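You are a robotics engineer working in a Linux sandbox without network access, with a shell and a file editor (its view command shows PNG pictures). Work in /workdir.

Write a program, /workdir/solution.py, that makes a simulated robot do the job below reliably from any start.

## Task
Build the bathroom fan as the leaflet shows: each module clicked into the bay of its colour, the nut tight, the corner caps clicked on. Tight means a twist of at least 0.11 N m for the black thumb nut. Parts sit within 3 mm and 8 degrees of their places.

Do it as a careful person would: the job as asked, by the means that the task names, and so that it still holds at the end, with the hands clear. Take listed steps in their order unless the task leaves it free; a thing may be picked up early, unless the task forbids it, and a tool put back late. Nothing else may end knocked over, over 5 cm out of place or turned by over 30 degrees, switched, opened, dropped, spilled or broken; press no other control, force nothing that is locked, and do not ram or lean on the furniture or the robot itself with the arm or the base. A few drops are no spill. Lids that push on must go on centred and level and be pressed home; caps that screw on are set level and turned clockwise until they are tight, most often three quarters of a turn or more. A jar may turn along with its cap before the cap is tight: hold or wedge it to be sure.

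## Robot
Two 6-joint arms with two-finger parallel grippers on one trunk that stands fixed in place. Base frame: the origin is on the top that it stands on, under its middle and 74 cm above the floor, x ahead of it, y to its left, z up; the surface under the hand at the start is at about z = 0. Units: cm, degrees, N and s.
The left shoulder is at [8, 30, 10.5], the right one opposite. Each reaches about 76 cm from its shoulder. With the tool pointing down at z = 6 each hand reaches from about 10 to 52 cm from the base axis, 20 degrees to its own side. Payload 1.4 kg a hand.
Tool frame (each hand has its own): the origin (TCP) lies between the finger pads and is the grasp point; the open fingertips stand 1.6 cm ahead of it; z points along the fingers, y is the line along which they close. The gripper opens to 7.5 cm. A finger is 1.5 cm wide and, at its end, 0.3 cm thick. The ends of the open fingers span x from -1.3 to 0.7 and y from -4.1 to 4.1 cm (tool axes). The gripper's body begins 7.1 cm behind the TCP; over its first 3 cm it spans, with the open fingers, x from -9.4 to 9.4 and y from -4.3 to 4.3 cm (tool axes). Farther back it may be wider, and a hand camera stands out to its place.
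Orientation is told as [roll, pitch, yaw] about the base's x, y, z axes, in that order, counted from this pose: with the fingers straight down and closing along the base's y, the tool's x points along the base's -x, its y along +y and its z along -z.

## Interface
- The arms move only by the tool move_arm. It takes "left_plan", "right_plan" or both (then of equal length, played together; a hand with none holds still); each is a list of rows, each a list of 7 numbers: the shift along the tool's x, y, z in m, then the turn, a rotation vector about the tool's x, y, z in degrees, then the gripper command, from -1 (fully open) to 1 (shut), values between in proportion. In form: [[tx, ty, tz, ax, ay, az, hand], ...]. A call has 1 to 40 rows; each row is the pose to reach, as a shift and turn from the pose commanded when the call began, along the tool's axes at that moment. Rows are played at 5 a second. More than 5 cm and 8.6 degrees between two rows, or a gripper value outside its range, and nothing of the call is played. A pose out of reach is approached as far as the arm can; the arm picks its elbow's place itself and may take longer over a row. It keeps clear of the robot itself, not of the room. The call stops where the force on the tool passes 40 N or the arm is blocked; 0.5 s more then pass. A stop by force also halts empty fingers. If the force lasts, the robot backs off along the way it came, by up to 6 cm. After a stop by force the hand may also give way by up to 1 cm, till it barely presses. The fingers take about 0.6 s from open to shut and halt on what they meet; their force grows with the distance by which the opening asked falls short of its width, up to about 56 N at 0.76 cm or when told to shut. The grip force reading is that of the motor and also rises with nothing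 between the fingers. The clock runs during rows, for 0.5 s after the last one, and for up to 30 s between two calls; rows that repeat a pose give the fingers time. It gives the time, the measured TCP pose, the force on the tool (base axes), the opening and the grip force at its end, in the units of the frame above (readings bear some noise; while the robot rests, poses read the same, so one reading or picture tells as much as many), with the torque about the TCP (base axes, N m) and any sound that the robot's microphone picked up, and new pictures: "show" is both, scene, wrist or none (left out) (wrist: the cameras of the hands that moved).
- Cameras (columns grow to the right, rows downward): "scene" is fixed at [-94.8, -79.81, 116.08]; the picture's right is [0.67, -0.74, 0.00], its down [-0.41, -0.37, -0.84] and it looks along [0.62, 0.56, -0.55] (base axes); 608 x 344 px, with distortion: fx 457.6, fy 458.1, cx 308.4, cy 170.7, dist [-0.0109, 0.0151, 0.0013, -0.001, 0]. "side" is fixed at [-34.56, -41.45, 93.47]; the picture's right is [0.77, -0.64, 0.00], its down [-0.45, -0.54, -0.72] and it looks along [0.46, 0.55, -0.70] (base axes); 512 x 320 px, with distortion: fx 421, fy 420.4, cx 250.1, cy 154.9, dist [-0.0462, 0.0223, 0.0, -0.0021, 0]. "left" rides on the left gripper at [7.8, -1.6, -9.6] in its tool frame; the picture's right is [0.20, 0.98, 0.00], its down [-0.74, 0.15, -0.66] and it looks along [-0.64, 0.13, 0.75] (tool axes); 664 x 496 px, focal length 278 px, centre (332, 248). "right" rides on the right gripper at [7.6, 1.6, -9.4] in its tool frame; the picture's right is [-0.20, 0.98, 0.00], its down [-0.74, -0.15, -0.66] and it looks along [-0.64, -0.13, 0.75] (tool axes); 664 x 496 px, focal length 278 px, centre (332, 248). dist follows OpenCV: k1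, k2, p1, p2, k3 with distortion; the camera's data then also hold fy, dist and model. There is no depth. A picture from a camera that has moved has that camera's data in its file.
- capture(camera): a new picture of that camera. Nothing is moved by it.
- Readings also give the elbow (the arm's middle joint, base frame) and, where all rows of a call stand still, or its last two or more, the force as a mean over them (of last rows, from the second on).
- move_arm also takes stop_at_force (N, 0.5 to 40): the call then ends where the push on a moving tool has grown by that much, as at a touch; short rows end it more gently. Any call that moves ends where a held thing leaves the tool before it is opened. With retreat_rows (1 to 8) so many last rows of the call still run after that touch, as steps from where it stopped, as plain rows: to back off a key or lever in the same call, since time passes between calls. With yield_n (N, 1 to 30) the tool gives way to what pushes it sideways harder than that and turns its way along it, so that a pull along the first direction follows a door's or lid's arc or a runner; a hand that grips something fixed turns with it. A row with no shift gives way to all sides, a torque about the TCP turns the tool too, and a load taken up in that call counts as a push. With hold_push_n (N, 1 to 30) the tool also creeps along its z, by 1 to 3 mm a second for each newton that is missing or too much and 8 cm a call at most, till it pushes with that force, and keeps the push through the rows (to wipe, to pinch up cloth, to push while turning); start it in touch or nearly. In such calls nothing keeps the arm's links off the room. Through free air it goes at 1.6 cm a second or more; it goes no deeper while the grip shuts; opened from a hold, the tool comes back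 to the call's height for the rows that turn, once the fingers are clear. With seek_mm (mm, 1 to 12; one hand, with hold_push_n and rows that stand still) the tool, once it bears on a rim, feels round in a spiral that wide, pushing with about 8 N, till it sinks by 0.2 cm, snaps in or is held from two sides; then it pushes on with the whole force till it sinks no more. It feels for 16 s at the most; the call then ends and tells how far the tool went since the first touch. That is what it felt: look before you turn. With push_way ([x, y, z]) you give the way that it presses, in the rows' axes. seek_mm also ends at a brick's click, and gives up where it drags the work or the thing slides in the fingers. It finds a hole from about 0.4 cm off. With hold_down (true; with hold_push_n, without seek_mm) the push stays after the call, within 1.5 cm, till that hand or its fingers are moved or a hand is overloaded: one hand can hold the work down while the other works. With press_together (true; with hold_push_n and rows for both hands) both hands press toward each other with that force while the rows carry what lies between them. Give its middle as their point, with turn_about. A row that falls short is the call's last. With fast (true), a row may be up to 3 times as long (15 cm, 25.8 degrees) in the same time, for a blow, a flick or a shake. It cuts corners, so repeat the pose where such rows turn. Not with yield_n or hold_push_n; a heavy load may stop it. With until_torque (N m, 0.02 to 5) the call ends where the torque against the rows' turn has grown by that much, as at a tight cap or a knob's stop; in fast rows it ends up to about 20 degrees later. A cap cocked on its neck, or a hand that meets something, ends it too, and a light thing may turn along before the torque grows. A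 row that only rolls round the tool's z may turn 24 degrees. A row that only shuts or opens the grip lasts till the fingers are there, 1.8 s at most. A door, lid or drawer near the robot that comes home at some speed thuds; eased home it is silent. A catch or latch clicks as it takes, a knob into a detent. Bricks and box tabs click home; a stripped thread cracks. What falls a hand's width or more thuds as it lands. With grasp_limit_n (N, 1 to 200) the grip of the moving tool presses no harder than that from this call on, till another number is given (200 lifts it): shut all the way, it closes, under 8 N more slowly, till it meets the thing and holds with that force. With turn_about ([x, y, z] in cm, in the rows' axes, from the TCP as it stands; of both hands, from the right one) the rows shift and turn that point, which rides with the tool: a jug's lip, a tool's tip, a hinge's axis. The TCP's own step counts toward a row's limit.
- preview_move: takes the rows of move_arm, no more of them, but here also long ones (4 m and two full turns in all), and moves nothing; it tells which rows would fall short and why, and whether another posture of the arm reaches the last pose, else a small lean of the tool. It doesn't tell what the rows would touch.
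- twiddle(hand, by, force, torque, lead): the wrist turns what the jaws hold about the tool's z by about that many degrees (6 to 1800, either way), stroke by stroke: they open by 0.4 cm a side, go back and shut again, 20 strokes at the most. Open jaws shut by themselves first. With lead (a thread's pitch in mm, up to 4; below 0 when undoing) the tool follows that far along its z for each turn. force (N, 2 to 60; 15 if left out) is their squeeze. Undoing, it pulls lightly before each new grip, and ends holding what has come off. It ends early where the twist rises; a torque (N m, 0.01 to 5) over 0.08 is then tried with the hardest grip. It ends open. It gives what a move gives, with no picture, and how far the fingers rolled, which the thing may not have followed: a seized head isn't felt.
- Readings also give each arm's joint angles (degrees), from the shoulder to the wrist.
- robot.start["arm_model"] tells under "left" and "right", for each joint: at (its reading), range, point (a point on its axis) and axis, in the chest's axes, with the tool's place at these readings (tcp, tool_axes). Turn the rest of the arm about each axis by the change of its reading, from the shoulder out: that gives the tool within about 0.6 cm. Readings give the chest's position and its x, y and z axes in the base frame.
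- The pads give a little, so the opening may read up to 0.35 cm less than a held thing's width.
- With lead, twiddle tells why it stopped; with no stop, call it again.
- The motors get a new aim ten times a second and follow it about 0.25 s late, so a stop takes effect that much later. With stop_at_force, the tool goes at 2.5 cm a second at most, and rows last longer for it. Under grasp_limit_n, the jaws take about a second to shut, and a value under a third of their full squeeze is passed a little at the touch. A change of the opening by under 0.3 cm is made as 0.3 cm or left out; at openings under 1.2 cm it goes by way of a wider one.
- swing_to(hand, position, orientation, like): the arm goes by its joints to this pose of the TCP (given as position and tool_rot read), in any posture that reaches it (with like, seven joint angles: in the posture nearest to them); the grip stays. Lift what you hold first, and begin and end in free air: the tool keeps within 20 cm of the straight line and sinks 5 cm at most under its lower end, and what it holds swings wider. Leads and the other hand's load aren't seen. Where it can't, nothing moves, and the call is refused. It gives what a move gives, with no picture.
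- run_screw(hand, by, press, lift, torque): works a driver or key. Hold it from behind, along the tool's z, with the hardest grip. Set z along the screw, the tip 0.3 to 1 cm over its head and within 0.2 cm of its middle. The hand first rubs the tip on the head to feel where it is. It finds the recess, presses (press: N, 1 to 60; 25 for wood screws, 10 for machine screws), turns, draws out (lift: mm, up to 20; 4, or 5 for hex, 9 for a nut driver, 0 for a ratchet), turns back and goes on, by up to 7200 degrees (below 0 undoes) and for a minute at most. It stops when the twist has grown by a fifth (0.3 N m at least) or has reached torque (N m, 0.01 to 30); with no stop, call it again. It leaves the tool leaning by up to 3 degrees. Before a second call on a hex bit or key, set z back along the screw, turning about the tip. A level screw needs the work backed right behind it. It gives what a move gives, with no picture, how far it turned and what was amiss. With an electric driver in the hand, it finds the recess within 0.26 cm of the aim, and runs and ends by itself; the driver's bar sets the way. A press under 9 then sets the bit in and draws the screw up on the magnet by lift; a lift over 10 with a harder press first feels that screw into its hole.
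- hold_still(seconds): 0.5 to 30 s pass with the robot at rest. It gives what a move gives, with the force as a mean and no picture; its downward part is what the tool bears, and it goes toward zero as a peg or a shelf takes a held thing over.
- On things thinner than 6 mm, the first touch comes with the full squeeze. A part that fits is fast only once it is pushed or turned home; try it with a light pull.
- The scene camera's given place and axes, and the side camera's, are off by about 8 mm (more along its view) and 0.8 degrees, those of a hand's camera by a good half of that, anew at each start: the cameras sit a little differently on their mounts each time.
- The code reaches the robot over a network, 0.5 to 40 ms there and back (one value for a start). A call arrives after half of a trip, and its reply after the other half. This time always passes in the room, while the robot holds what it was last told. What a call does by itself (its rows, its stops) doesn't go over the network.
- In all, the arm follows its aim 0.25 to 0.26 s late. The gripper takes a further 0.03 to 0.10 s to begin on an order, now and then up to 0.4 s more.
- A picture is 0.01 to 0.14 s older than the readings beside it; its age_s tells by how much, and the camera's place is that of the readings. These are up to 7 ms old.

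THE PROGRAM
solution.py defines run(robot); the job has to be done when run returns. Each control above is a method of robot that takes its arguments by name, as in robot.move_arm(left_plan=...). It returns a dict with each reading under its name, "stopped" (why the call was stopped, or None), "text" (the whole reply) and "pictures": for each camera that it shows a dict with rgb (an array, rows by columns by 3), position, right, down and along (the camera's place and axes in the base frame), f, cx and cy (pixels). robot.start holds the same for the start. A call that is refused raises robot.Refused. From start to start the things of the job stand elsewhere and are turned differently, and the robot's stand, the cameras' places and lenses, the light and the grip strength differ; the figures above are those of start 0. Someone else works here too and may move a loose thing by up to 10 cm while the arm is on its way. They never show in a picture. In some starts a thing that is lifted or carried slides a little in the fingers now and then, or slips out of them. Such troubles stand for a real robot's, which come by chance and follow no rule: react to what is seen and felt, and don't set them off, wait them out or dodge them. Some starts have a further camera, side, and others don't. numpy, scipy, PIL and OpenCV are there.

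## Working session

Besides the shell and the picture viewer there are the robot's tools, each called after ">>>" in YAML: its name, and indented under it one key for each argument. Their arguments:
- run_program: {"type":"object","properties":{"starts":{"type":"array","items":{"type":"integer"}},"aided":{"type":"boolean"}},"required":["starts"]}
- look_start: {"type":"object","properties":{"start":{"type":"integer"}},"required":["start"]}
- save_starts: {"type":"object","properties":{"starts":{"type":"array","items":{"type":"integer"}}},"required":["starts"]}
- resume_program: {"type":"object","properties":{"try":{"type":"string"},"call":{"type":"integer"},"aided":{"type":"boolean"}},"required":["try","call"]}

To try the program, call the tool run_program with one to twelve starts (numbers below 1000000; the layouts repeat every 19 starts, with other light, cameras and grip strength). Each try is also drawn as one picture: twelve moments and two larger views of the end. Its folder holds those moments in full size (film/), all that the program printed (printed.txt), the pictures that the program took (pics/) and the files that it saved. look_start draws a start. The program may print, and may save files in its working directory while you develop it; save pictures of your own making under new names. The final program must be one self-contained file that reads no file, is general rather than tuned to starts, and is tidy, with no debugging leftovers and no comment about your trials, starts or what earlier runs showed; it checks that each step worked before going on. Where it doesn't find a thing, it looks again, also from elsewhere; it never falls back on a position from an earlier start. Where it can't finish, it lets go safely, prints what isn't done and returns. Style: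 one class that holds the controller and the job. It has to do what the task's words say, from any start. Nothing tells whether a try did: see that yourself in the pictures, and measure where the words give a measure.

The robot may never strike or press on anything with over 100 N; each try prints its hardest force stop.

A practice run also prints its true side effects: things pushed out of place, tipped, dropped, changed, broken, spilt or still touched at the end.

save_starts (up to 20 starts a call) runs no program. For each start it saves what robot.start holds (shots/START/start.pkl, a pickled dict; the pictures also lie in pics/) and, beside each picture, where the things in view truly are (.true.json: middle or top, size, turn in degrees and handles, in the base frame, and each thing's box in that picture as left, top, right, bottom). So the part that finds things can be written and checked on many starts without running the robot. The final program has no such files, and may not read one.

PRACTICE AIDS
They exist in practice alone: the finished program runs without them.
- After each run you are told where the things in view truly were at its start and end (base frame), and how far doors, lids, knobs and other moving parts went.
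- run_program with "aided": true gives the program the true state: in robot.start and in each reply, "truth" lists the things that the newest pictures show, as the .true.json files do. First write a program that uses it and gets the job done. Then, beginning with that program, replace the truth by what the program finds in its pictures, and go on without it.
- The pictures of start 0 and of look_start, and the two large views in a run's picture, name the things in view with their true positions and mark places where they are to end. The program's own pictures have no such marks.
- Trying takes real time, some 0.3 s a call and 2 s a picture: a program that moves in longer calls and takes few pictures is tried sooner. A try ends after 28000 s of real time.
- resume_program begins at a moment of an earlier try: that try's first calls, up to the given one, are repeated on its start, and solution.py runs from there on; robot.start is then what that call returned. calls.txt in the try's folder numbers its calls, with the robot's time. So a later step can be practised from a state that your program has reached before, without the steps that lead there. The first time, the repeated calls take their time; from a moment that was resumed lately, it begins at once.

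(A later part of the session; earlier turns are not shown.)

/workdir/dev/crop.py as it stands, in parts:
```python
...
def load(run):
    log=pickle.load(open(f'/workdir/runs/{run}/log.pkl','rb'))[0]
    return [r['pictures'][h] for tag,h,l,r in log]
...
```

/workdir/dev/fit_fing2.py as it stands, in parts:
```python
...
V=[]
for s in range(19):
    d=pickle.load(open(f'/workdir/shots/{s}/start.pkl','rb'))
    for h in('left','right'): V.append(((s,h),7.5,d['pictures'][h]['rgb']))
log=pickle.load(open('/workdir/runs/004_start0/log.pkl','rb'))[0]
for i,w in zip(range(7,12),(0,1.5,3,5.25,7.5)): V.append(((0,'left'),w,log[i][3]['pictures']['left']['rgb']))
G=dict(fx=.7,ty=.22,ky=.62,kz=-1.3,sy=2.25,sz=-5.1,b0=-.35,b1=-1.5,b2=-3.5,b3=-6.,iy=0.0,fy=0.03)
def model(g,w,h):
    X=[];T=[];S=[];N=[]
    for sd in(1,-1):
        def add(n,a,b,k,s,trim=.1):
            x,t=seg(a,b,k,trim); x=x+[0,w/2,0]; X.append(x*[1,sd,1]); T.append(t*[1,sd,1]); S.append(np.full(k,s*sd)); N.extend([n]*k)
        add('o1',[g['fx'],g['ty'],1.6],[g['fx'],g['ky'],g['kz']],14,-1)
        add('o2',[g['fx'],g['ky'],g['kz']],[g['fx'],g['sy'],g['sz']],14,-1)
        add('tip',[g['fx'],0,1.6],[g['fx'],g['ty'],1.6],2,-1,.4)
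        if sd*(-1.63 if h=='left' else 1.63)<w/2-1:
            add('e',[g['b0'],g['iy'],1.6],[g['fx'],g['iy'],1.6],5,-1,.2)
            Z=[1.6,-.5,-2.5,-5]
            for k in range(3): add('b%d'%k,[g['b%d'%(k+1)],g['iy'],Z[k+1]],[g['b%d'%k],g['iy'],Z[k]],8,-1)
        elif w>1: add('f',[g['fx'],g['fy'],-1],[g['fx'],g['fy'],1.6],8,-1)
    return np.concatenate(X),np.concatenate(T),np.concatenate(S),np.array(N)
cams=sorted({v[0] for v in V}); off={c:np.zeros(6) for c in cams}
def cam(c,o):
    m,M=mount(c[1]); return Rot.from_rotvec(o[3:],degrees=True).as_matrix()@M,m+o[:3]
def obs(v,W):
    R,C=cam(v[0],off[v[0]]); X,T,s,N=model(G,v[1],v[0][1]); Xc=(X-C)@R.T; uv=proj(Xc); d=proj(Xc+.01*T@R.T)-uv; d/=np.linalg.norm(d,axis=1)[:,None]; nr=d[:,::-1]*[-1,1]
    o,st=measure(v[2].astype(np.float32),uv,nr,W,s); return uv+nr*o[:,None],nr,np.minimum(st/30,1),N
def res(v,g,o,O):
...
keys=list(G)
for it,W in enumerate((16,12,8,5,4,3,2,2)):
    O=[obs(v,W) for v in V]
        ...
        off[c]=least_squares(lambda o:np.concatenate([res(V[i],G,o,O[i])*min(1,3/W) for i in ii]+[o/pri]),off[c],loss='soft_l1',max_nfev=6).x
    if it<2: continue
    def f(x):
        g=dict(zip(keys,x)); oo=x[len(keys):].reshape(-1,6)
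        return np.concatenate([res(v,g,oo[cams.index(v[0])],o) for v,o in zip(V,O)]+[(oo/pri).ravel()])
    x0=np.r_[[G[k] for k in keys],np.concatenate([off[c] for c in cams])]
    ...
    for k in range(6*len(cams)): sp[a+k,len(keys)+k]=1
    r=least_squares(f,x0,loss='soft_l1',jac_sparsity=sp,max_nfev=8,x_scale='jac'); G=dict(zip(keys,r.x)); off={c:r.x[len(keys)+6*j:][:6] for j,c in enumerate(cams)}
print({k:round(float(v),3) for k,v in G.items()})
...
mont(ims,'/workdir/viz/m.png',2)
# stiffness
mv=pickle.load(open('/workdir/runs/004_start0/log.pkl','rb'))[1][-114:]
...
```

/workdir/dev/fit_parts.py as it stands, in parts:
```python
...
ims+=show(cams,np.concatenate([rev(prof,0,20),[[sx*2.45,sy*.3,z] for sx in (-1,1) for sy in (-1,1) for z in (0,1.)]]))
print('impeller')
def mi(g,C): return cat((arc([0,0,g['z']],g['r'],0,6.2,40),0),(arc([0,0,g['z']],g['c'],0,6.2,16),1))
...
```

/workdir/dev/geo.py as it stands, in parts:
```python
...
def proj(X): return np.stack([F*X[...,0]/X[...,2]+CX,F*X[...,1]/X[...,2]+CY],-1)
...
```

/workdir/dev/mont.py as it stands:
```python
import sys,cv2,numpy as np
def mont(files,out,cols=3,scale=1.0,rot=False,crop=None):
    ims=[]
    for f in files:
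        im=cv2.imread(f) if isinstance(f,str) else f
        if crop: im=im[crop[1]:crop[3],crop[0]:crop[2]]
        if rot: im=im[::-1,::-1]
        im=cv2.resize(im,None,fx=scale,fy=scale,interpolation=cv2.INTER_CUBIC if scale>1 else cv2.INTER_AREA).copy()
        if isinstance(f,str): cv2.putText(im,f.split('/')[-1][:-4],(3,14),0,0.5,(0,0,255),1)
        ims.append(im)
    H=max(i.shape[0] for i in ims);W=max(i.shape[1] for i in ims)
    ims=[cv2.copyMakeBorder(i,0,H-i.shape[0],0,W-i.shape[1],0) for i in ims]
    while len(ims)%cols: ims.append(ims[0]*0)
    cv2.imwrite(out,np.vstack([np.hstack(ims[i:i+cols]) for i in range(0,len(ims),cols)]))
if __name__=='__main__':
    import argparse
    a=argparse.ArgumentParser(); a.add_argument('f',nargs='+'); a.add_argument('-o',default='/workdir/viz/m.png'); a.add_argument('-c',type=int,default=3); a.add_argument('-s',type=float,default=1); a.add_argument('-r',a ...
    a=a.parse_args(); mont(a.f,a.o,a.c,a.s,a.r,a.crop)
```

View /workdir/viz/m.png

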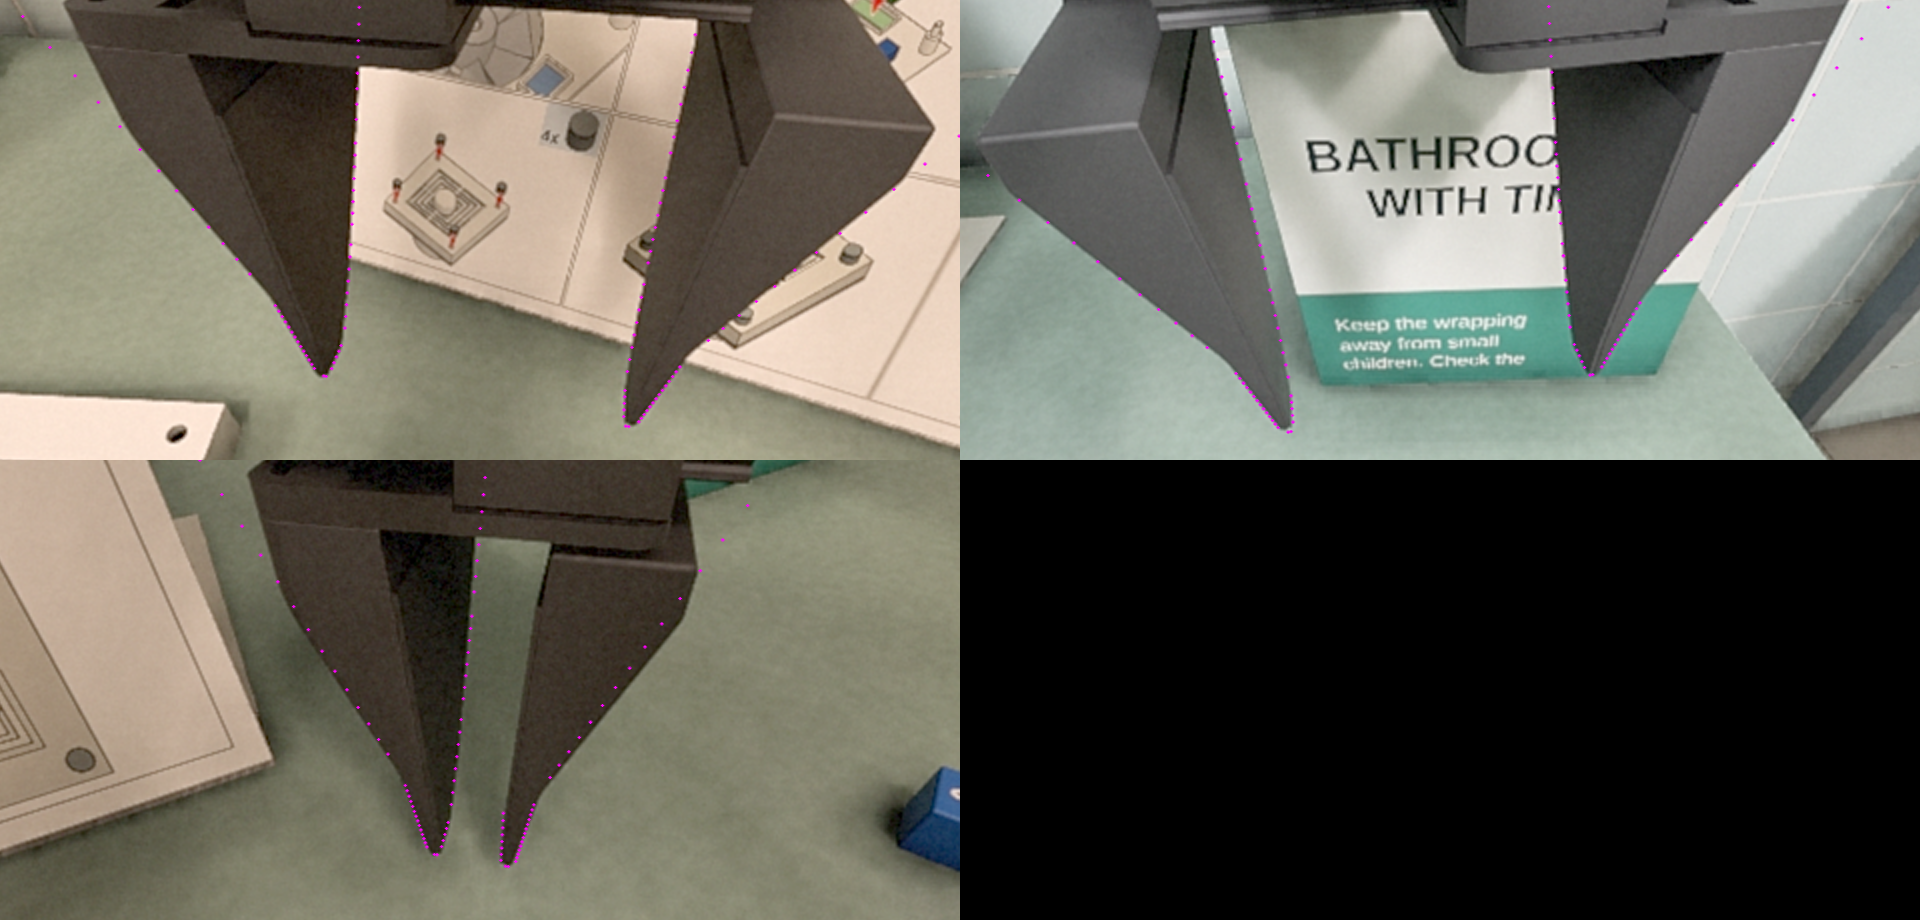

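```bash
cd /workdir/dev; python3 - <<'EOF'
s=open('fit_fing2.py').read()
s=s[:s.index('# stiffness')]
s=s.replace("G=dict(fx=.7,ty=.22,ky=.62,kz=-1.3,sy=2.25,sz=-5.1,b0=-.35,b1=-1.5,b2=-3.5,b3=-6.,iy=0.0,fy=0.03)","G=dict(fx=.6,tz=1.6,ty=.25,kx=.7,ky=.62,kz=-1.1,sx=.7,sy=2.25,b0=-.35,bz=1.6,b1=-1.5,b2=-2.5,b3=-4.,iy=0.0,fy=0.03)")
a=s.index("        add('o1'"); b=s.index("    return np.concatenate(X)")
s=s[:a]+"""        add('o1',[g['fx'],g['ty'],g['tz']],[g['kx'],g['ky'],g['kz']],14,-1)
        add('o2',[g['kx'],g['ky'],g['kz']],[g['sx'],g['sy'],-4.8],14,-1)
        add('tip',[g['fx'],0,g['tz']],[g['fx'],g['ty'],g['tz']],2,-1,.4)
        if sd*(-1.63 if h=='left' else 1.63)<w/2-1:
            add('e',[g['b0'],g['iy'],g['bz']],[g['fx'],g['iy'],g['tz']],5,-1,.2)
            Z=[g['bz'],-.5,-2.5,-5]
            for k in range(3): add('b%d'%k,[g['b%d'%(k+1)],g['iy'],Z[k+1]],[g['b%d'%k],g['iy'],Z[k]],8,-1)
        elif w>1: add('f',[g['kx'],g['fy'],-1],[g['fx'],g['fy'],g['tz']],8,-1)
"""+s[b:]
s=s.replace("+[(oo/pri).ravel()])","+[(oo/pri).ravel(),np.tile(oo.mean(0)/pri*8,60)])").replace("    r=least_squares(f,x0,loss='soft_l1',jac_sparsity=sp,max_nfev=8,x_scale='jac')","    r=least_squares(f,x0,loss='soft_l1',max_nfev=4,x_scale='jac')")
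s=s.replace("if it<2: continue","if it<2 or it==3: continue").replace("{n:(np","{str(n):(np")
s=s.replace("V=[]\nfor s in range(19):","V=[]\nfor s in range(14):")
open('fit_fing2.py','w').write(s)
EOF
time python3 fit_fing2.py
```

```text
{'fx': 0.71, 'tz': 1.733, 'ty': 0.271, 'kx': 0.766, 'ky': 0.731, 'kz': -1.098, 'sx': 0.799, 'sy': 2.216, 'b0': 0.15, 'bz': 1.809, 'b1': -2.288, 'b2': -3.242, 'b3': -4.083, 'iy': 0.012, 'fy': 0.007}
{'b1': (0.04, 0.47), 'o2': (-0.01, 0.11), 'e': (-0.0, 0.2), 'f': (0.03, 0.35), 'b2': (-0.07, 0.32), 'b0': (0.14, 0.77), 'o1': (-0.0, 0.12), 'tip': (0.0, 0.41)}
mean [ 0.157  0.02  -0.034 -0.37  -0.008  0.01 ] sd [0.332 0.285 0.369 0.234 0.734 0.367] start0 [ 0.736 -0.057 -0.131 -0.247  0.351 -0.587]
real	0m34.654s
user	0m36.304s
sys	0m0.240s
```

```bash
cd /workdir/dev; python3 - <<'EOF'
s=open('fit_fing2.py').read()
s=s.replace("b0=-.35,bz=1.6,b1=-1.5,b2=-2.5,b3=-4.,","b0=-.3,bz=1.65,b1=-1.4,b2=-2.3,b3=-3.6,").replace("fx=.6,tz=1.6","fx=.65,tz=1.65")
s=s.replace("if it<2 or it==3: continue","if it<3: continue").replace("(16,12,8,5,4,3,2,2)","(16,10,6,3,3,2,2)")
s=s.replace("return uv+nr*o[:,None],nr,np.minimum(st/30,1),N","return uv+nr*o[:,None],nr,np.minimum(st/30,1)*np.where(np.char.startswith(N,'b')&(it<3),.1,1),N")
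s+='''
for v in (V[-1],V[-2]):
  R,C=cam(v[0],off[v[0]]); z=np.arange(2.2,-6,-.02); x=np.arange(-6,1.2,.02); Z,Xx=np.meshgrid(z,x,indexing='ij')
  uv=proj((np.stack([Xx,0*Xx+v[1]/2,Z],-1)-C)@R.T).astype(np.float32); o=cv2.remap(v[2][...,1].copy(),uv[...,0],uv[...,1],cv2.INTER_LINEAR)
  print([(round(z[i],1).item(),round(x[np.argmax(o[i]<60)],2).item()) for i in list(range(15,60,5))+list(range(60,len(z),25))])
'''
open('fit_fing2.py','w').write(s)
EOF
time python3 fit_fing2.py
```

```text
{'fx': 0.747, 'tz': 1.49, 'ty': 0.246, 'kx': 0.724, 'ky': 0.719, 'kz': -1.165, 'sx': 0.728, 'sy': 2.284, 'b0': -0.584, 'bz': 1.319, 'b1': -2.15, 'b2': -2.872, 'b3': -3.889, 'iy': -0.012, 'fy': 0.015}
{'tip': (0.0, 0.35), 'f': (-0.23, 0.39), 'b1': (0.0, 0.33), 'o2': (-0.03, 0.14), 'e': (0.0, 0.89), 'b2': (-0.06, 0.23), 'o1': (-0.03, 0.15), 'b0': (-0.06, 0.16)}
mean [ 0.24   0.004 -0.014  0.275 -0.072  0.01 ] sd [0.367 0.352 0.373 0.238 0.727 0.316] start0 [ 0.835 -0.062 -0.083  0.66   0.404 -0.681]
[(1.9, -6.0), (1.8, -6.0), (1.7, -6.0), (1.6, -0.48), (1.5, -0.62), (1.4, -0.66), (1.3, -0.72), (1.2, -0.86), (1.1, -0.96), (1.0, -1.02), (0.5, -6.0), (-0.0, -6.0), (-0.5, -6.0), (-1.0, -6.0), (-1.5, -5.84), (-2.0, -4.22), (-2.5, -3.68), (-3.0, -3.98), (-3.5, -6.0), (-4.0, -6.0), (-4.5, -6.0), (-5.0, -6.0), (-5.5, -6.0)]
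[(1.9, -6.0), (1.8, -0.16), (1.7, -0.46), (1.6, -0.58), (1.5, -0.66), (1.4, -0.78), (1.3, -6.0), (1.2, -0.92), (1.1, -6.0), (1.0, -6.0), (0.5, -6.0), (-0.0, -6.0), (-0.5, -6.0), (-1.0, -6.0), (-1.5, -6.0), (-2.0, -6.0), (-2.5, -5.38), (-3.0, -4.02), (-3.5, -6.0), (-4.0, -6.0), (-4.5, -6.0), (-5.0, -6.0), (-5.5, -6.0)]
real	0m25.596s
user	0m26.814s
sys	0m0.180s
```

```bash
mkdir -p /workdir/src; cd /workdir/src; cat > a_head.py <<'EOF'
"""Builds the bathroom fan: motor, impeller, nut, four modules, grille, four caps.

Lengths are in cm, angles in degrees and forces in N. A pose is a 4 x 4 matrix. A twist is a shift and
a rotation vector along the world's axes. A part's origin is the middle of its underside. A posture is
the six joint angles as the motors read them, signed alike for both arms.
"""
import itertools
from types import SimpleNamespace as Record

import cv2
import numpy as np
from scipy.spatial import ConvexHull
from scipy.spatial.transform import Rotation

# The robot.
UPPER_ARM, FOREARM, WRIST, TOOL = 26.4, (-6.0, 24.5), 7.4, (4.4, 0.0, 16.63)
STIFFNESS = np.array([80.0, 80.0, 80.0, 10.0, 10.0, 10.0])      # N m per radian
FULL_OPENING = 7.5
FINGERS_DOWN = np.diag([-1.0, 1.0, -1.0, 1.0])
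FINGER_FRONT = np.array([[0.65, 0.25, 1.55], [0.68, 0.72, -1.13], [0.68, 2.25, -4.8]])
FINGER_BACK = np.array([[-0.62, 0.0, 1.5], [-2.2, 0.0, -0.5], [-2.95, 0.0, -2.5], [-3.95, 0.0, -5.0]])
# Balls (x, y, z, radius) that cover a finger, counted from its pad, and the rest of the hand.
FINGER_BALLS = np.array(
    [[0.45, 0.12, 1.35, 0.22], [-0.45, 0.12, 1.3, 0.22], [0.35, 0.2, 0.5, 0.35], [-1.0, 0.2, 0.5, 0.35],
     [0.25, 0.3, -0.5, 0.45], [-1.7, 0.3, -0.6, 0.45], [0.1, 0.5, -1.9, 0.6], [-2.1, 0.5, -2.0, 0.6],
     [-0.2, 0.8, -3.5, 0.95], [-2.4, 0.8, -3.6, 0.95], [-0.4, 1.2, -5.4, 1.25], [-2.9, 1.2, -5.6, 1.25],
     [-5.4, 1.2, -7.0, 1.25]])
HAND_BALLS = np.array(
    [[x, y, -8.4, 1.6] for x in (-1.0, -4.4, -7.8) for y in (-3.2, 0.0, 3.2)]
    + [[-4.4, 0.0, -11.2, 3.2], [-4.4, 0.0, -14.5, 3.2], [3.0, 0.0, -11.0, 1.6]])
# Balls on the links: (number of the joint that carries it, x, y, z, radius).
LINK_BALLS = np.array(
    [[1, 0, 0, 8, 3.4], [1, 0, 0, 14, 3.4], [1, 0, 0, 20, 3.6], [2, 0, 0, 0, 4.6], [2, -5.5, 0, 6, 3.8],
     [2, -6, 0, 12, 3.2], [2, -6, 0, 18, 3.2], [2, -6, 0, 24.5, 3.9], [3, 3.5, 0, -3, 3.0],
     [3, 5.5, 0, -7.4, 3.2], [3, 0, 0, -7.4, 3.2]])
# What is unknown about an arm: base shift and tilt, joint offsets, sag, camera shift and turn.
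ARM_DOUBT = np.array([1.2, 1.2, 0.8, 0.4, 0.4] + [1.0, 1.5, 1.5, 3.0, 2.5, 2.0] + [0.5] * 3
                     + [0.35] * 3 + [0.35] * 3)
JOINT_PLAY = np.array([0.1, 0.1, 0.1, 0.2, 0.2, 0.25])

# The fan. "half" and "radius" give a part's outline, "nip" the height of the fingertips on it.
PLATE, BAY_WALL, PIN_TOP, CUP_RIM, PIN = 7.3, 7.8, 10.8, 3.5, 6.59
CORNERS = np.array([[-1, -1], [1, -1], [1, 1], [-1, 1]])
BAYS = {"blue": (6.12, 0.0), "black": (-6.12, 0.0), "orange": (0.0, -6.12), "green": (0.0, 6.12)}
KINDS = {
    "motor": Record(half=(0, 0), radius=2.06, top=3.6, nip=2.45, folds=2),
    "impeller": Record(half=(0, 0), radius=1.61, top=2.4, nip=1.5, folds=24),
    "nut": Record(half=(0, 0), radius=1.1, top=1.4, nip=0.4, folds=24),
    "blue": Record(half=(0.9, 1.2), radius=0.0, top=1.7, nip=0.75, folds=2),
    "black": Record(half=(0.9, 1.45), radius=0.0, top=1.7, nip=0.75, folds=2),
    "orange": Record(half=(1.6, 0.9), radius=0.0, top=1.7, nip=0.75, folds=2),
    "green": Record(half=(2.1, 0.9), radius=0.0, top=1.7, nip=0.75, folds=2),
    "grille": Record(half=(0, 0), radius=1.95, top=3.8, nip=2.65, folds=4),
    "cap": Record(half=(0, 0), radius=0.8, top=1.4, nip=0.4, folds=24),
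}
GRILLE_FACE, SHAFT_TOP = 2.3, 7.2
# Upright blocks (x, y, half x, half y, radius, top) that make up a thing.
BLOCKS = {name: [(0, 0, *kind.half, kind.radius, kind.top)] for name, kind in KINDS.items()}
BLOCKS["motor"] += [(0, 0, 0, 0, 0.35, SHAFT_TOP)]
BLOCKS["impeller"] += [(0, 0, 0, 0, 4.3, 1.4)]
BLOCKS["grille"] += [(0, 0, 8, 8, 0, GRILLE_FACE)]
BLOCKS["housing"] = ([(0, 0, 9, 9, 0, PLATE), (0, 0, 12, 1.5, 0, 0.6)]
                     + [(*xy, 0, 0, 0.8, 9.3) for xy in PIN * CORNERS]
                     + [(*xy, 0, 0, 0.4, PIN_TOP) for xy in PIN * CORNERS])


def shift(x=0.0, y=0.0, z=0.0):
    """The pose, or array of poses, that shifts by so much."""
    way = np.stack(np.broadcast_arrays(x, y, z), -1)
    pose = np.tile(np.eye(4), way.shape[:-1] + (1, 1))
    pose[..., :3, 3] = way
    return pose


def turn(axis, degrees):
    """The pose, or array of poses, that turns about the axis "x", "y" or "z"."""
    angle = np.radians(degrees)
    i, j = {"x": (1, 2), "y": (2, 0), "z": (0, 1)}[axis]
    pose = np.tile(np.eye(4), np.shape(angle) + (1, 1))
    pose[..., i, i] = pose[..., j, j] = np.cos(angle)
    pose[..., j, i], pose[..., i, j] = np.sin(angle), -np.sin(angle)
    return pose


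def carried(pose, points):
    """The points as a pose, or each of an array of poses, carries them."""
    return points @ np.swapaxes(pose[..., :3, :3], -1, -2) + pose[..., None, :3, 3]


def twisted(pose, twist):
    """The pose shifted, and turned about its own origin."""
    result = pose.copy()
    result[:3, :3] = Rotation.from_rotvec(twist[3:], degrees=True).as_matrix() @ pose[:3, :3]
    result[:3, 3] += twist[:3]
    return result


def twist_between(start, end):
    spin = Rotation.from_matrix(end[:3, :3] @ start[:3, :3].T).as_rotvec(degrees=True)
    return np.r_[end[:3, 3] - start[:3, 3], spin]


def hinge_twists(axes, pivots, point):
    """As columns, the twists at a point for one degree about each of these axes."""
    return np.vstack([np.radians(np.cross(axes, point - pivots)).T, np.transpose(axes)])


def heading(pose):
    return np.degrees(np.arctan2(pose[1, 0], pose[0, 0]))


def slant(pose):
    return np.degrees(np.arccos(np.clip(pose[2, 2], -1, 1)))


def upright(pose):
    return shift(*pose[:3, 3]) @ turn("z", heading(pose))


def grid(*axes):
    """All combinations of the values, as one flat array for each axis."""
    return [values.ravel() for values in np.meshgrid(*axes, indexing="ij")]


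def span(reach, step):
    """Evenly spaced values from -reach to reach, zero among them."""
    count = int(np.ceil(reach / step))
    return np.linspace(-reach, reach, 2 * count + 1)


def line(start, end, count, sign=0, trim=0.15):
    """Edge samples (point, tangent, sign); the sign is 1 where it is brighter to the edge's right."""
    start, way = np.array(start, float), np.subtract(end, start)
    points = start + way * np.linspace(trim, 1 - trim, count)[:, None]
    return np.hstack([points, np.tile(np.r_[way / np.linalg.norm(way), sign], (count, 1))])


def arc(centre, radius, count, sign=0, middle=0.0, reach=np.pi):
    """Edge samples on a level circle, anticlockwise, within so many radians of a direction."""
    angle = middle + reach * ((2 * np.arange(count) + 1) / count - 1)
    outward = np.stack([np.cos(angle), np.sin(angle), np.zeros(count)], 1)
    return np.hstack([centre + radius * outward, np.cross([0, 0, 1], outward), np.full((count, 1), sign)])


def sides(centre, half, z):
    """The four sides of a level rectangle, anticlockwise, as (start, end, outward normal)."""
    for a, b in zip(CORNERS, np.roll(CORNERS, -1, 0)):
        yield np.r_[centre + a * half, z], np.r_[centre + b * half, z], np.r_[(a + b) / 2, 0]


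def block_corners(block, bottom=0.0):
    x, y, half_x, half_y, radius, top = block
    outline = arc([x, y, 0], radius, 16)[:, :2] if radius else [x, y] + CORNERS * [half_x, half_y]
    return np.array([[*point, z] for point in outline for z in (bottom, top)])


def hull_planes(points):
    return np.unique(ConvexHull(points).equations.round(5), axis=0)


class FanBuilder:
    """The controller of both arms and the job."""

    class Stuck(Exception):
        """The job can't go on."""

    class Setback(Exception):
        """A step has failed and may be tried again."""

EOF
cat > b_arm.py <<'EOF'
    # ------------------------------------------------------------------ the arms' geometry

    def describe_arm(self, name, number):
        start = self.robot.start
        model, chest = start["arm_model"][name], np.array(start["chest position"])
        side = 1 if name == "left" else -1
        signs = np.array([-side, 1, 1, 1, side, side])
        limits = (np.delete(model["range"], 2, 0) - np.array([0, 0, 0, 0, 90, 0])[:, None]) * signs[:, None]
        arm = Record(name=name, side=side, limits=np.sort(limits, 1), grip=-1.0, load=None,
                     base=shift(*(chest + [*model["point"][0][:2], 0]).round(1)), trim=np.zeros(6),
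                     unknowns=slice(3 + number * len(ARM_DOUBT), 3 + (number + 1) * len(ARM_DOUBT)),
                     fingers=[], gain=None)
        picture = start["pictures"][name]
        arm.mount = np.linalg.inv(self.read_pose(arm, start)) @ self.stated_camera(picture)
        self.take_readings(arm, start)
        arm.command = arm.posture
        return arm

    @staticmethod
    def stated_camera(picture):
        pose = shift(*picture["position"])
        axes = np.transpose([picture["right"], picture["down"], picture["along"]])
        pose[:3, :3] = Rotation.from_matrix(axes).as_matrix()
        return pose

    @staticmethod
    def read_pose(arm, reply):
        roll, pitch, yaw = reply[arm.name + "_tool_rot"]
        return (shift(*reply[arm.name + "_position"]) @ turn("z", yaw) @ turn("y", pitch) @ turn("x", roll)
                @ FINGERS_DOWN)

    def take_readings(self, arm, reply):
        arm.posture = self.joints_for(np.linalg.inv(arm.base) @ self.read_pose(arm, reply))
        arm.width = reply[arm.name + "_width"]

    @staticmethod
    def chain(base, angles):
        """The frames of the six joints and of the tool."""
        a = np.moveaxis(angles, -1, 0)
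        frames = [base @ turn("z", a[0])]
        for step in (shift(x=2.0) @ turn("y", a[1]), shift(z=UPPER_ARM) @ turn("y", a[2]),
                     shift(FOREARM[0], 0, FOREARM[1]) @ turn("y", a[3] - 180),
                     shift(z=-WRIST) @ turn("x", a[4]), turn("z", a[5]), FINGERS_DOWN @ shift(*TOOL)):
            frames.append(frames[-1] @ step)
        return frames

    @staticmethod
    def joints_for(pose):
        """The joint angles for tool poses told from the arm's base; NaN beyond its reach."""
        wrist = pose[..., :3, 3] - pose[..., :3, :3] @ TOOL
        bearing = np.degrees(np.arctan2(wrist[..., 1], wrist[..., 0]))
        rest = turn("z", -bearing) @ pose @ FINGERS_DOWN
        pitch = np.arctan2(rest[..., 0, 2], rest[..., 2, 2])
        out = np.hypot(wrist[..., 0], wrist[..., 1]) - 2.0 + WRIST * np.sin(pitch)
        up = wrist[..., 2] + WRIST * np.cos(pitch)
        forearm = np.hypot(*FOREARM)
        cosine = (out ** 2 + up ** 2 - UPPER_ARM ** 2 - forearm ** 2) / (2 * UPPER_ARM * forearm)
        bend = np.arccos(np.where(np.abs(cosine) < 1, cosine, np.nan))
        shoulder = np.arctan2(out, up) - np.arctan2(forearm * np.sin(bend), UPPER_ARM + forearm * cosine)
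        elbow = bend + np.arctan2(-FOREARM[0], FOREARM[1])
        others = [shoulder, elbow, pitch + np.pi - shoulder - elbow, np.arcsin(np.clip(-rest[..., 1, 2], -1, 1)),
                  np.arctan2(rest[..., 1, 0], rest[..., 1, 1])]
        return np.stack([bearing, *np.degrees(others)], -1)

    @staticmethod
    def levers(posture):
        """How far the weight hangs out from shoulder, elbow and wrist, counted from a middling posture."""
        shoulder, elbow, wrist = np.moveaxis(np.radians(np.cumsum(posture[..., 1:4], -1)), -1, 0)
        hand, forearm = np.sin(wrist), np.sin(elbow - 0.24) - 1
        return np.stack([np.sin(shoulder) + 0.7 * forearm + 0.2 * hand, forearm + 0.3 * hand, hand], -1)

    def true_base(self, arm):
        return twisted(arm.base, np.r_[self.estimate[arm.unknowns][:5], 0])

    def joint_errors(self, arm, posture):
        known = self.estimate[arm.unknowns]
        errors = np.zeros_like(posture) + known[5:11]
        errors[..., 1:4] += known[11:14] * self.levers(posture)
        return errors

    def frames(self, arm, posture):
        """Where the joints and the tool truly are at these readings."""
        return self.chain(self.true_base(arm), posture + self.joint_errors(arm, posture))

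    def tool(self, arm, posture=None):
        return self.frames(arm, arm.posture if posture is None else posture)[-1]

    def true_mount(self, arm):
        return twisted(arm.mount, self.estimate[arm.unknowns][14:])

    def posture_for(self, arm, pose):
        angles = self.joints_for(np.linalg.inv(self.true_base(arm)) @ pose)
        return angles - self.joint_errors(arm, angles - self.joint_errors(arm, angles))

    @staticmethod
    def leeway(arm, posture):
        """The least angle by which a joint stays off its end."""
        spare = np.minimum(posture - arm.limits[:, 0], arm.limits[:, 1] - posture).min(-1)
        return np.nan_to_num(spare, nan=-90.0)

    def jacobian(self, arm, posture, point):
        frames = self.frames(arm, posture)[:6]
        axes = [frame[:3, k] for frame, k in zip(frames, (2, 1, 1, 1, 0, 2))]
        return hinge_twists(axes, np.array([frame[:3, 3] for frame in frames]), point)

    def bearing(self, arm, point):
        return np.degrees(np.arctan2(point[1] - arm.base[1, 3], point[0] - arm.base[0, 3]))

    def other(self, arm):
        return self.arms[self.arms[0] is arm]

    # ------------------------------------------------------------------ moving

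    def play(self, arm, postures, look=False):
        """Sends the arm through the postures, one a row, and gives the last reply with all that was heard."""
        postures, heard = np.array(postures), ""
        while len(postures):
            rows = np.linalg.inv(self.chain(arm.base, arm.command)[-1]) @ self.chain(arm.base, postures[:40])[-1]
            spins = Rotation.from_matrix(rows[:, :3, :3]).as_rotvec(degrees=True)
            count = max(1, int(np.cumprod(np.linalg.norm(spins, axis=1) < 100).sum()))
            plan = np.c_[rows[:, :3, 3] / 100, spins, np.full(len(rows), arm.grip)][:count]
            last = count == len(postures)
            reply = self.robot.move_arm(**{arm.name + "_plan": plan.tolist()},
                                        show="wrist" if look and last else "none")
            self.take_readings(arm, reply)
            heard += reply["text"]
            arm.command, postures = postures[count - 1], postures[count:]
            if reply["stopped"] or "out of reach" in reply["text"]:
                self.realign(arm, reply)
                break
        reply["halted"] = bool(reply["stopped"]) or "out of reach" in reply["text"]
        reply["clicked"] = "click" in heard
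        return reply

    def realign(self, arm, reply):
        """Makes the commanded pose known again, as the pose that the arm is in."""
        arm.command = arm.posture
        if "commanded pose is now the measured" not in reply["text"]:
            try:
                self.take_readings(arm, self.robot.swing_to(
                    hand=arm.name, position=reply[arm.name + "_position"],
                    orientation=reply[arm.name + "_tool_rot"], like=reply[arm.name + "_joint angles"]))
            except self.robot.Refused:
                pass

    def in_rows(self, arm, path, stride=4.0):
        """The path through these postures cut into rows of at most that stride (one, or one for each leg)."""
        path = np.array(path)
        poses = self.chain(arm.base, path)[-1]
        far = np.linalg.norm(np.diff(poses[:, :3, 3], axis=0), axis=1)
        spin = np.degrees(Rotation.from_matrix(poses[1:, :3, :3] @ np.swapaxes(poses[:-1, :3, :3], 1, 2)).magnitude())
        swing = np.abs(np.diff(path, axis=0)).max(1)
        time = np.r_[0, np.cumsum(np.max([far, spin * 0.58, swing * 0.45], 0) / stride + 1e-6)]
        marks = np.linspace(0, time[-1], int(np.ceil(time[-1])) + 1)[1:]
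        return list(np.stack([np.interp(marks, time, joint) for joint in path.T], 1))

    def straight(self, arm, start, end):
        """Postures along the straight line between two postures' tool poses."""
        first = self.tool(arm, start)
        twist = twist_between(first, self.tool(arm, end))
        path = self.posture_for(arm, np.array([twisted(first, twist * k) for k in np.linspace(0, 1, 9)]))
        path = np.where(np.isnan(path), np.linspace(start, end, 9), path)
        return self.within_limits(arm, path)

    @staticmethod
    def within_limits(arm, postures):
        return np.clip(postures, arm.limits[:, 0] + 2.2, arm.limits[:, 1] - 2.2)

    def quiver(self, arm, posture, point):
        """A small rocking about a point that stirs every joint, and so frees it of its friction."""
        jacobian = self.jacobian(arm, posture, point)
        options = np.array([(1, *signs) for signs in itertools.product((1, -1), repeat=5)]) * [.8, 1, 1, 1, 1, 1]
        best = options[np.argmin(np.linalg.norm(options @ jacobian[:3].T, axis=1))]
        return best - np.linalg.pinv(jacobian[:3]) @ jacobian[:3] @ best

    def glide(self, arm, pose, stride=1.5, rocks=0, look=False):
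        """Takes the tool straight to a pose; with rocks, it dies down there so that friction leaves no error."""
        goal = self.posture_for(arm, pose)
        if self.leeway(arm, goal) < -3:
            raise self.Setback("a pose is out of reach")
        goal = self.within_limits(arm, goal + arm.trim)
        rows = self.in_rows(arm, [arm.command, *self.straight(arm, arm.command, goal)], stride)
        quiver = self.quiver(arm, goal, pose[:3, 3] + pose[:3, 2])
        rows += [goal + quiver * 1.4 * (1 - k / rocks) * (-1) ** k for k in range(rocks)] + [goal]
        reply = self.play(arm, self.within_limits(arm, np.array(rows)), look)
        if rocks and not reply["halted"]:
            lag = goal - arm.posture
            if np.abs(lag).max() < 1.2:
                arm.trim += 0.5 * (lag - arm.trim)
        return reply

    def settle(self, arm, pose, within, tries=4):
        """Brings the fingertips to rest within so much, sideways, of where they are at that pose."""
        for _ in range(tries):
            if self.glide(arm, pose, rocks=10)["halted"]:
                raise self.Setback("the hand was stopped")
            miss = (self.tool(arm) - pose)[:3] @ [0, 0, 1.5, 1]
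            if np.hypot(*miss[:2]) < within and abs(miss[2]) < 0.12:
                break
        return np.linalg.norm(miss)

    def set_opening(self, arm, width):
        arm.grip = float(np.clip(1 - 2 * width / FULL_OPENING, -1, 1))
        return self.play(arm, [arm.command] * 2)

    # ------------------------------------------------------------------ keeping clear

    def obstacles(self, without=()):
        """Rows of (x, y, heading, half x, half y, radius, top) for all that is known to stand on the table."""
        rows = [(0, 0, 0, 0, 0, 5.6, 7.0), (-1, 0, 0, 0, 0, 4.4, 70.0)]
        rows += [(*arm.base[:2, 3], 0, 3.6, 10.0, 0, 0.3) for arm in self.arms]
        things = [part for part in self.parts if part.pose is not None and not any(part is p for p in without)]
        for thing in things + [self.housing] * (self.housing.pose is not None):
            for x, y, *size, top in BLOCKS[thing.kind]:
                centre = thing.pose @ [x, y, top, 1]
                rows.append((*centre[:2], heading(thing.pose), *size, centre[2]))
        return np.array(rows)

    @staticmethod
    def block_distance(blocks, points):
        x, y, angle, half_x, half_y, radius, top = blocks.T.astype(np.float32)
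        points = points.astype(np.float32)
        dx, dy = points[..., :1] - x, points[..., 1:2] - y
        cos, sin = np.cos(np.radians(angle)), np.sin(np.radians(angle))
        u, v = np.abs(dx * cos + dy * sin) - half_x, np.abs(dy * cos - dx * sin) - half_y
        beside = np.hypot(np.maximum(u, 0), np.maximum(v, 0)) + np.minimum(np.maximum(u, v), 0) - radius
        above = points[..., 2:] - top
        outside = np.hypot(np.maximum(beside, 0), np.maximum(above, 0))
        return (outside + np.minimum(np.maximum(beside, above), 0)).min(-1)

    def link_balls(self, frames):
        centres = [carried(frames[int(ball[0])], ball[None, 1:4]) for ball in LINK_BALLS]
        return np.concatenate(centres, -2), LINK_BALLS[:, 4]

    @staticmethod
    def hand_balls(arm):
        return np.vstack([HAND_BALLS, np.r_[arm.mount[:3, 3] - 0.9 * arm.mount[:3, 2], 2.3]])

    @staticmethod
    def load_balls(kind):
        """Points on the outside of a held part, as balls of no size."""
        points = np.vstack([block_corners(block) for block in BLOCKS[kind]])
        if kind == "grille":
            points = np.vstack([points, np.stack(grid(span(8, 1.2), span(8, 1.2), [0.0]), 1)])
        else:
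            points = points[::3] if len(points) > 8 else points
        return np.c_[points, np.zeros(len(points))]

    def clearance(self, arm, postures, width, without=(), load=None):
        """For each posture, the room that the fingers have, the load, and the rest of the arm.

        "wary" is the room left if the unexplored parts of the table were sheer walls.
        """
        frames = self.frames(arm, postures)
        finger = FINGER_BALLS + [0, width / 2, 0, 0]
        held = np.zeros((0, 4)) if load is None else self.load_balls(load.part.kind)
        if load is not None:
            held[:, :3] = carried(load.pose, held[:, :3])
        on_tool = np.vstack([finger, finger * [1, -1, 1, 1], held, self.hand_balls(arm)])
        links, link_sizes = self.link_balls(frames)
        centres = np.concatenate([carried(frames[-1], on_tool[:, :3]), links], 1)
        sizes = np.r_[on_tool[:, 3], link_sizes]
        fingers, body = 2 * len(finger), 2 * len(finger) + len(held)

        partner = self.other(arm)
        partner_frames = self.frames(partner, partner.posture)
        others, other_sizes = self.link_balls(partner_frames)
        partner_hand = np.array([[-4.4, 0, -11, 6.5], [-1, 0, -3.5, 6.5], [7, 0, -10, 4.5]])
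        others = np.vstack([others, carried(partner_frames[-1], partner_hand[:, :3]), partner.base[:3, 3] - [0, 0, 3]])
        other_sizes = np.r_[other_sizes, partner_hand[:, 3], 6.0] + 1.5
        apart = (np.linalg.norm(centres[:, :, None] - others, axis=-1) - other_sizes).min(-1)

        sheer, sloped = self.unexplored_distance(centres)
        room = np.min([self.block_distance(self.obstacles(without), centres), sloped, apart], 0)
        hand = slice(0, len(on_tool))
        trunk = np.array([(*arm.base[:2, 3], 0, 0, 0, 4.6, 14.0)])
        own = np.linalg.norm(centres[:, hand, None] - links[:, None, :3], axis=-1) - link_sizes[:3]
        room[:, hand] = np.min([room[:, hand], self.block_distance(trunk, centres[:, hand]), own.min(-1)], 0)
        room, floor = room - sizes, centres[..., 2] - sizes
        return Record(fingers=room[:, :fingers].min(1), body=np.minimum(room, floor)[:, body:].min(1),
                      all=np.minimum(room, floor).min(1), wary=(sheer - sizes).min(1))

    def raised(self, arm, posture, height, reach):
        """A posture like that one with the wrist at least so high and at most so far out."""
        wrist = self.chain(np.eye(4), posture)[4][:3, 3]
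        out, up = min(np.hypot(*wrist[:2]), reach), max(wrist[2], height - arm.base[2, 3])
        for tilt in range(int(max(0, 180 - posture[1:4].sum())) // 2, 90, 3):
            result = self.joints_for(shift(out, 0, up) @ turn("y", -tilt) @ FINGERS_DOWN @ shift(*TOOL))
            if self.leeway(arm, result) > 4:
                return np.r_[posture[0], result[1:4], posture[4:]]
        return posture

    def route(self, arm, goal):
        """The clearest of the short ways to a posture, in fine steps, and the room at each step."""
        start, best = arm.command, None
        width = max(arm.width, FULL_OPENING * (1 - arm.grip) / 2)
        without = [arm.load.part] if arm.load else []
        ways = [[]]
        for reach, height in itertools.product((99, 34, 24), (26, 31, 35, 39, 44)):
            first, last = (self.raised(arm, end, height, reach) for end in (start, goal))
            if reach == 99:
                ways.append([first, last])
            else:
                ways.append([self.raised(arm, start, height, 99), first, last, self.raised(arm, goal, height, 99)])
        for vias in ways:
            corners = [start, *vias, goal]
            path = np.vstack([np.linspace(a, b, 2 + int(np.abs(b - a).max() / 1.8))
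                              for a, b in zip(corners, corners[1:])])
            room = self.clearance(arm, path, width, without, arm.load)
            gone = np.r_[0, np.cumsum(np.abs(np.diff(path, axis=0)).max(1))]
            cost = gone[-1]
            for have, weight in ((room.all, 500), (room.wary, 12)):
                wanted = np.minimum(2.0, np.minimum(have[0] + 0.12 * gone, have[-1] + 0.12 * (gone[-1] - gone)))
                cost += weight * np.max(wanted - have)
            safe = room.all.min() > min(0.5, room.all[0] - 0.25, room.all[-1] - 0.25)
            if safe and (best is None or cost < best.cost):
                best = Record(cost=cost, path=path, room=room.all)
                if cost < gone[-1] + 20:
                    break
        return best

    def allowed(self, arm, postures):
        """Whether the robot's own check lets the arm through these postures."""
        postures = np.array(postures)[np.unique(np.linspace(0, len(postures) - 1, 40).round().astype(int))]
        rows = np.linalg.inv(self.chain(arm.base, arm.command)[-1]) @ self.chain(arm.base, postures)[-1]
        spins = Rotation.from_matrix(rows[:, :3, :3]).as_rotvec(degrees=True)
        plan = np.c_[rows[:, :3, 3] / 100, spins, np.full(len(rows), arm.grip)]
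        try:
            return "fall short" not in self.robot.preview_move(**{arm.name + "_plan": plan.tolist()})["text"]
        except self.robot.Refused:
            return True

    def travel(self, arm, goal, then=(), look=False):
        """Goes to a posture if a clear way leads there and on through the postures "then"; else gives None."""
        way = self.route(arm, goal)
        if way is None:
            return None
        rows = self.in_rows(arm, way.path, np.clip(0.6 + 0.8 * way.room[1:], 1.4, 4.0)) + [goal]
        if not self.allowed(arm, rows + list(then)):
            return None
        reply = self.play(arm, rows, look)
        if reply["halted"]:
            raise self.Setback("the arm was stopped on its way")
        return reply

EOF
cat > c_see.py <<'EOF'
    # ------------------------------------------------------------------ fitting shapes to pictures

    def view_of(self, arm, reply):
        """A hand camera's picture with the readings that go with it."""
        picture = reply["pictures"][arm.name]
        view = Record(arm=arm, posture=arm.posture, width=arm.width, f=picture["f"], slopes=None,
                      centre=np.array([picture["cx"], picture["cy"]]) - 0.5,
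                      image=np.asarray(picture["rgb"], np.float32), load=arm.load)
        return self.placed(view)

    def placed(self, view):
        view.tool = self.tool(view.arm, view.posture)
        view.camera = view.tool @ self.true_mount(view.arm)
        return view

    def look(self, arm):
        return self.view_of(arm, self.robot.capture(camera=arm.name))

    @staticmethod
    def pixels(view, points):
        inside = (points - view.camera[:3, 3]) @ view.camera[:3, :3]
        return view.f * inside[..., :2] / np.maximum(inside[..., 2:], 0.01) + view.centre

    @staticmethod
    def sample(image, pixels):
        flat = pixels.reshape(-1, 2).astype(np.float32)
        rows = np.resize(flat, (-(-len(flat) // 1000), 1000, 2))
        values = cv2.remap(image, rows, None, cv2.INTER_LINEAR, borderMode=cv2.BORDER_REPLICATE)
        return values.reshape((-1,) + image.shape[2:])[:len(flat)].reshape(pixels.shape[:-1] + image.shape[2:])

    @staticmethod
    def in_frame(view, pixels, margin=3):
        return ((pixels > margin) & (pixels < np.array(view.image.shape[1::-1]) - 1 - margin)).all(-1)

    @staticmethod
    def drum_edges(eye, radius, bottom, top, sign=0):
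        """The edges of an upright cylinder as they are seen from the eye."""
        facing, across = np.arctan2(eye[1], eye[0]), np.arccos(min(radius / np.hypot(*eye[:2]), 1.0))
        edges = [arc([0, 0, top], radius - 0.02, 40, sign)]
        if across > 0.7:
            edges.append(arc([0, 0, bottom], radius, 14, 0, facing, 0.9 * across))
            for angle in (facing - across, facing + across):
                x, y = radius * np.cos(angle), radius * np.sin(angle)
                edges.append(line([x, y, bottom], [x, y, top], 4, trim=0.25))
        return edges

    @staticmethod
    def box_edges(eye, half, top):
        edges = []
        for start, end, outward in sides(0, np.array(half), top):
            count = int(4 * np.linalg.norm(end - start)) + 2
            edges.append(line(start, end, count))
            if (eye - start) @ outward > 0.15 * (eye[2] - top):
                edges.append(line(start - [0, 0, top], end - [0, 0, top], count))
                edges += [line(corner - [0, 0, top], corner, 3, trim=0.3) for corner in (start, end)]
        return edges

    def housing_edges(self, eye):
        edges = [line(start, end, 26, -1, 0.2) for start, end, _ in sides(0, 8, PLATE)]
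        fitted = [part.kind for part in self.parts if part.fitted]
        for name, centre in BAYS.items():
            half = np.array(KINDS[name].half)
            for (start, end, outward), (outer_start, outer_end, _) in zip(sides(centre, half + 0.035, BAY_WALL),
                                                                          sides(centre, half + 0.224, BAY_WALL)):
                towards = (eye - start) @ outward
                if towards < -0.5:
                    edges.append(line(outer_start, outer_end, 5, -1))
                if name not in fitted and towards > 0.5:
                    edges.append(line(start, end, 8, 1, 0.2))
                elif name not in fitted:
                    edges.append(line(start - [0, 0, 0.47], end - [0, 0, 0.47], 4, 1, 0.35))
        facing = np.arctan2(eye[1], eye[0])
        edges.append(arc([0, 0, PLATE], 4.6, 30, 1, facing, 1.4))
        if "motor" not in fitted:
            deep = np.vstack([arc([0, 0, 1.03], 4.6, 24, 1, facing + np.pi, 1.2)]
                             + [arc([0, 0, CUP_RIM], radius, 16, sign, middle, 1.25)
                                for radius, sign in ((2.44, -1), (2.11, 1)) for middle in (np.pi / 2, -np.pi / 2)])
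            at_rim = eye + (deep[:, :3] - eye) * (eye[2] - PLATE) / (eye[2] - deep[:, 2:3])
            edges.append(deep[np.hypot(at_rim[:, 0], at_rim[:, 1]) < 4.45])
        return edges

    @staticmethod
    def grille_edges(eye):
        edges = [line(start, end, 20, -1, 0.1) for start, end, outward in sides(0, 8, GRILLE_FACE)
                 if (eye - start) @ outward < 0]
        edges += [line(start, end, 10, 0, 0.1) for start, end, outward in sides(0, 8, GRILLE_FACE)
                  if (eye - start) @ outward >= 0]
        for half, sign in ((5.15, 1), (4.65, -1), (4.2, 1), (3.75, -1), (3.3, 1), (2.85, -1)):
            for start, end, outward in sides(0, half, GRILLE_FACE):
                if sign * (eye - start) @ outward > 0:
                    middle = (start + end) / 2
                    edges += [line(start, middle, 5, sign, 0.2), line(middle, end, 5, sign, 0.2)]
        return edges

    def edges(self, kind, eye):
        """Samples on the edges that a thing shows to an eye placed so in the thing's own frame."""
        if kind == "housing":
            return np.vstack(self.housing_edges(eye))
        if kind == "grille":
            return np.vstack(self.grille_edges(eye))
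        shape = KINDS[kind]
        if kind == "motor":
            return np.vstack([arc([0, 0, shape.top], shape.radius, 60, -1), arc([0, 0, SHAFT_TOP], 0.22, 8)])
        if kind == "impeller":
            return np.vstack([arc([0, 0, shape.top], shape.radius, 48), arc([0, 0, shape.top], 0.46, 14, 1)])
        if shape.radius:
            return np.vstack(self.drum_edges(eye, shape.radius, 0, shape.top))
        return np.vstack(self.box_edges(eye, shape.half, shape.top))

    @staticmethod
    def hand_solids(width):
        """The hand as convex bodies in the tool's frame."""
        (tip, knee, shoulder), back = FINGER_FRONT, FINGER_BACK
        pieces = [[tip, knee, back[0], back[1], back[0] + [0, 0.2, 0], back[1] + [0, 0.5, 0]],
                  [knee, shoulder, back[1], back[3], back[1] + [0, 0.5, 0], back[3] + [0, 2.2, 0],
                   [0.7, 2.5, -7.0], [-5.5, 2.5, -7.0]]]
        solids = [np.stack(grid([-7.8, 0.9], [-4.9, 4.9], [-20.0, -6.1]), 1)]
        for piece, side in itertools.product(pieces, (1, -1)):
            corners = np.vstack([piece, np.multiply(piece, [1, 0, 1])])
            solids.append((corners + [0, width / 2, 0]) * [1, side, 1])
        return solids

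    def screens(self, view, subject):
        """The planes of the convex bodies that may hide a thing in a view."""
        solids = [carried(view.tool, corners) for corners in self.hand_solids(view.width)]
        for thing in self.parts + [self.housing]:
            held = view.load is not None and view.load.part is thing
            pose = view.tool @ view.load.pose if held else thing.pose
            if pose is None or thing is subject or (view.load is not None and view.load.part is subject):
                continue
            if thing is self.housing and subject is not None and subject.fitted:
                continue
            if thing.fitted or held or thing is self.housing or thing.kind in ("motor", "grille"):
                solids += [carried(pose, block_corners(block)) for block in BLOCKS[thing.kind]]
        return [hull_planes(corners) for corners in solids]

    @staticmethod
    def unhidden(eye, points, screens, margin=0.06):
        """Which points the eye sees past all the bodies."""
        seen, rays = np.ones(len(points), bool), points - eye
        for planes in screens:
            rate = rays @ planes[:, :3].T
            when = (margin - planes[:, :3] @ eye - planes[:, 3]) / np.where(np.abs(rate) < 1e-9, 1e-9, rate)
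            enters = np.where(rate < 0, when, -np.inf).max(1)
            leaves = np.where(rate >= 0, when, np.inf).min(1)
            seen &= ~((enters < leaves) & (enters < 1) & (leaves > 0))
        return seen

    def visible_edges(self, view, kind, pose, screens):
        """The edge samples that the view shows, and their share of all."""
        edges = self.edges(kind, np.linalg.solve(pose, view.camera[:, 3])[:3])
        points = carried(pose, edges[:, :3])
        seen = self.in_frame(view, self.pixels(view, points)) & self.unhidden(view.camera[:3, 3], points, screens)
        return edges[seen], seen.mean()

    def projected(self, view, edges, pose):
        """The samples' places in the picture and their normals there."""
        pixels = self.pixels(view, carried(pose, edges[:, :3]))
        along = self.pixels(view, carried(pose, edges[:, :3] + 0.01 * edges[:, 3:6])) - pixels
        along /= np.linalg.norm(along, axis=-1, keepdims=True) + 1e-12
        return pixels, along[..., ::-1] * [-1, 1]

    def best_match(self, view, edges, poses):
        """The one of many poses at which the edges lie best on the picture's."""
        if view.slopes is None:
            smooth = cv2.GaussianBlur(view.image, (0, 0), 1.0)
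            dx, dy = (cv2.Sobel(smooth, -1, k, 1 - k, ksize=1) for k in (1, 0))
            view.slopes = np.dstack([(dx * dx).sum(2), (dx * dy).sum(2), (dy * dy).sum(2)])
            view.rise = np.dstack([dx.sum(2), dy.sum(2)])
        edges = edges[::1 + len(edges) // 120]
        scores = []
        for batch in np.array_split(poses, 1 + len(poses) // 2000):
            pixels, normals = self.projected(view, edges, batch)
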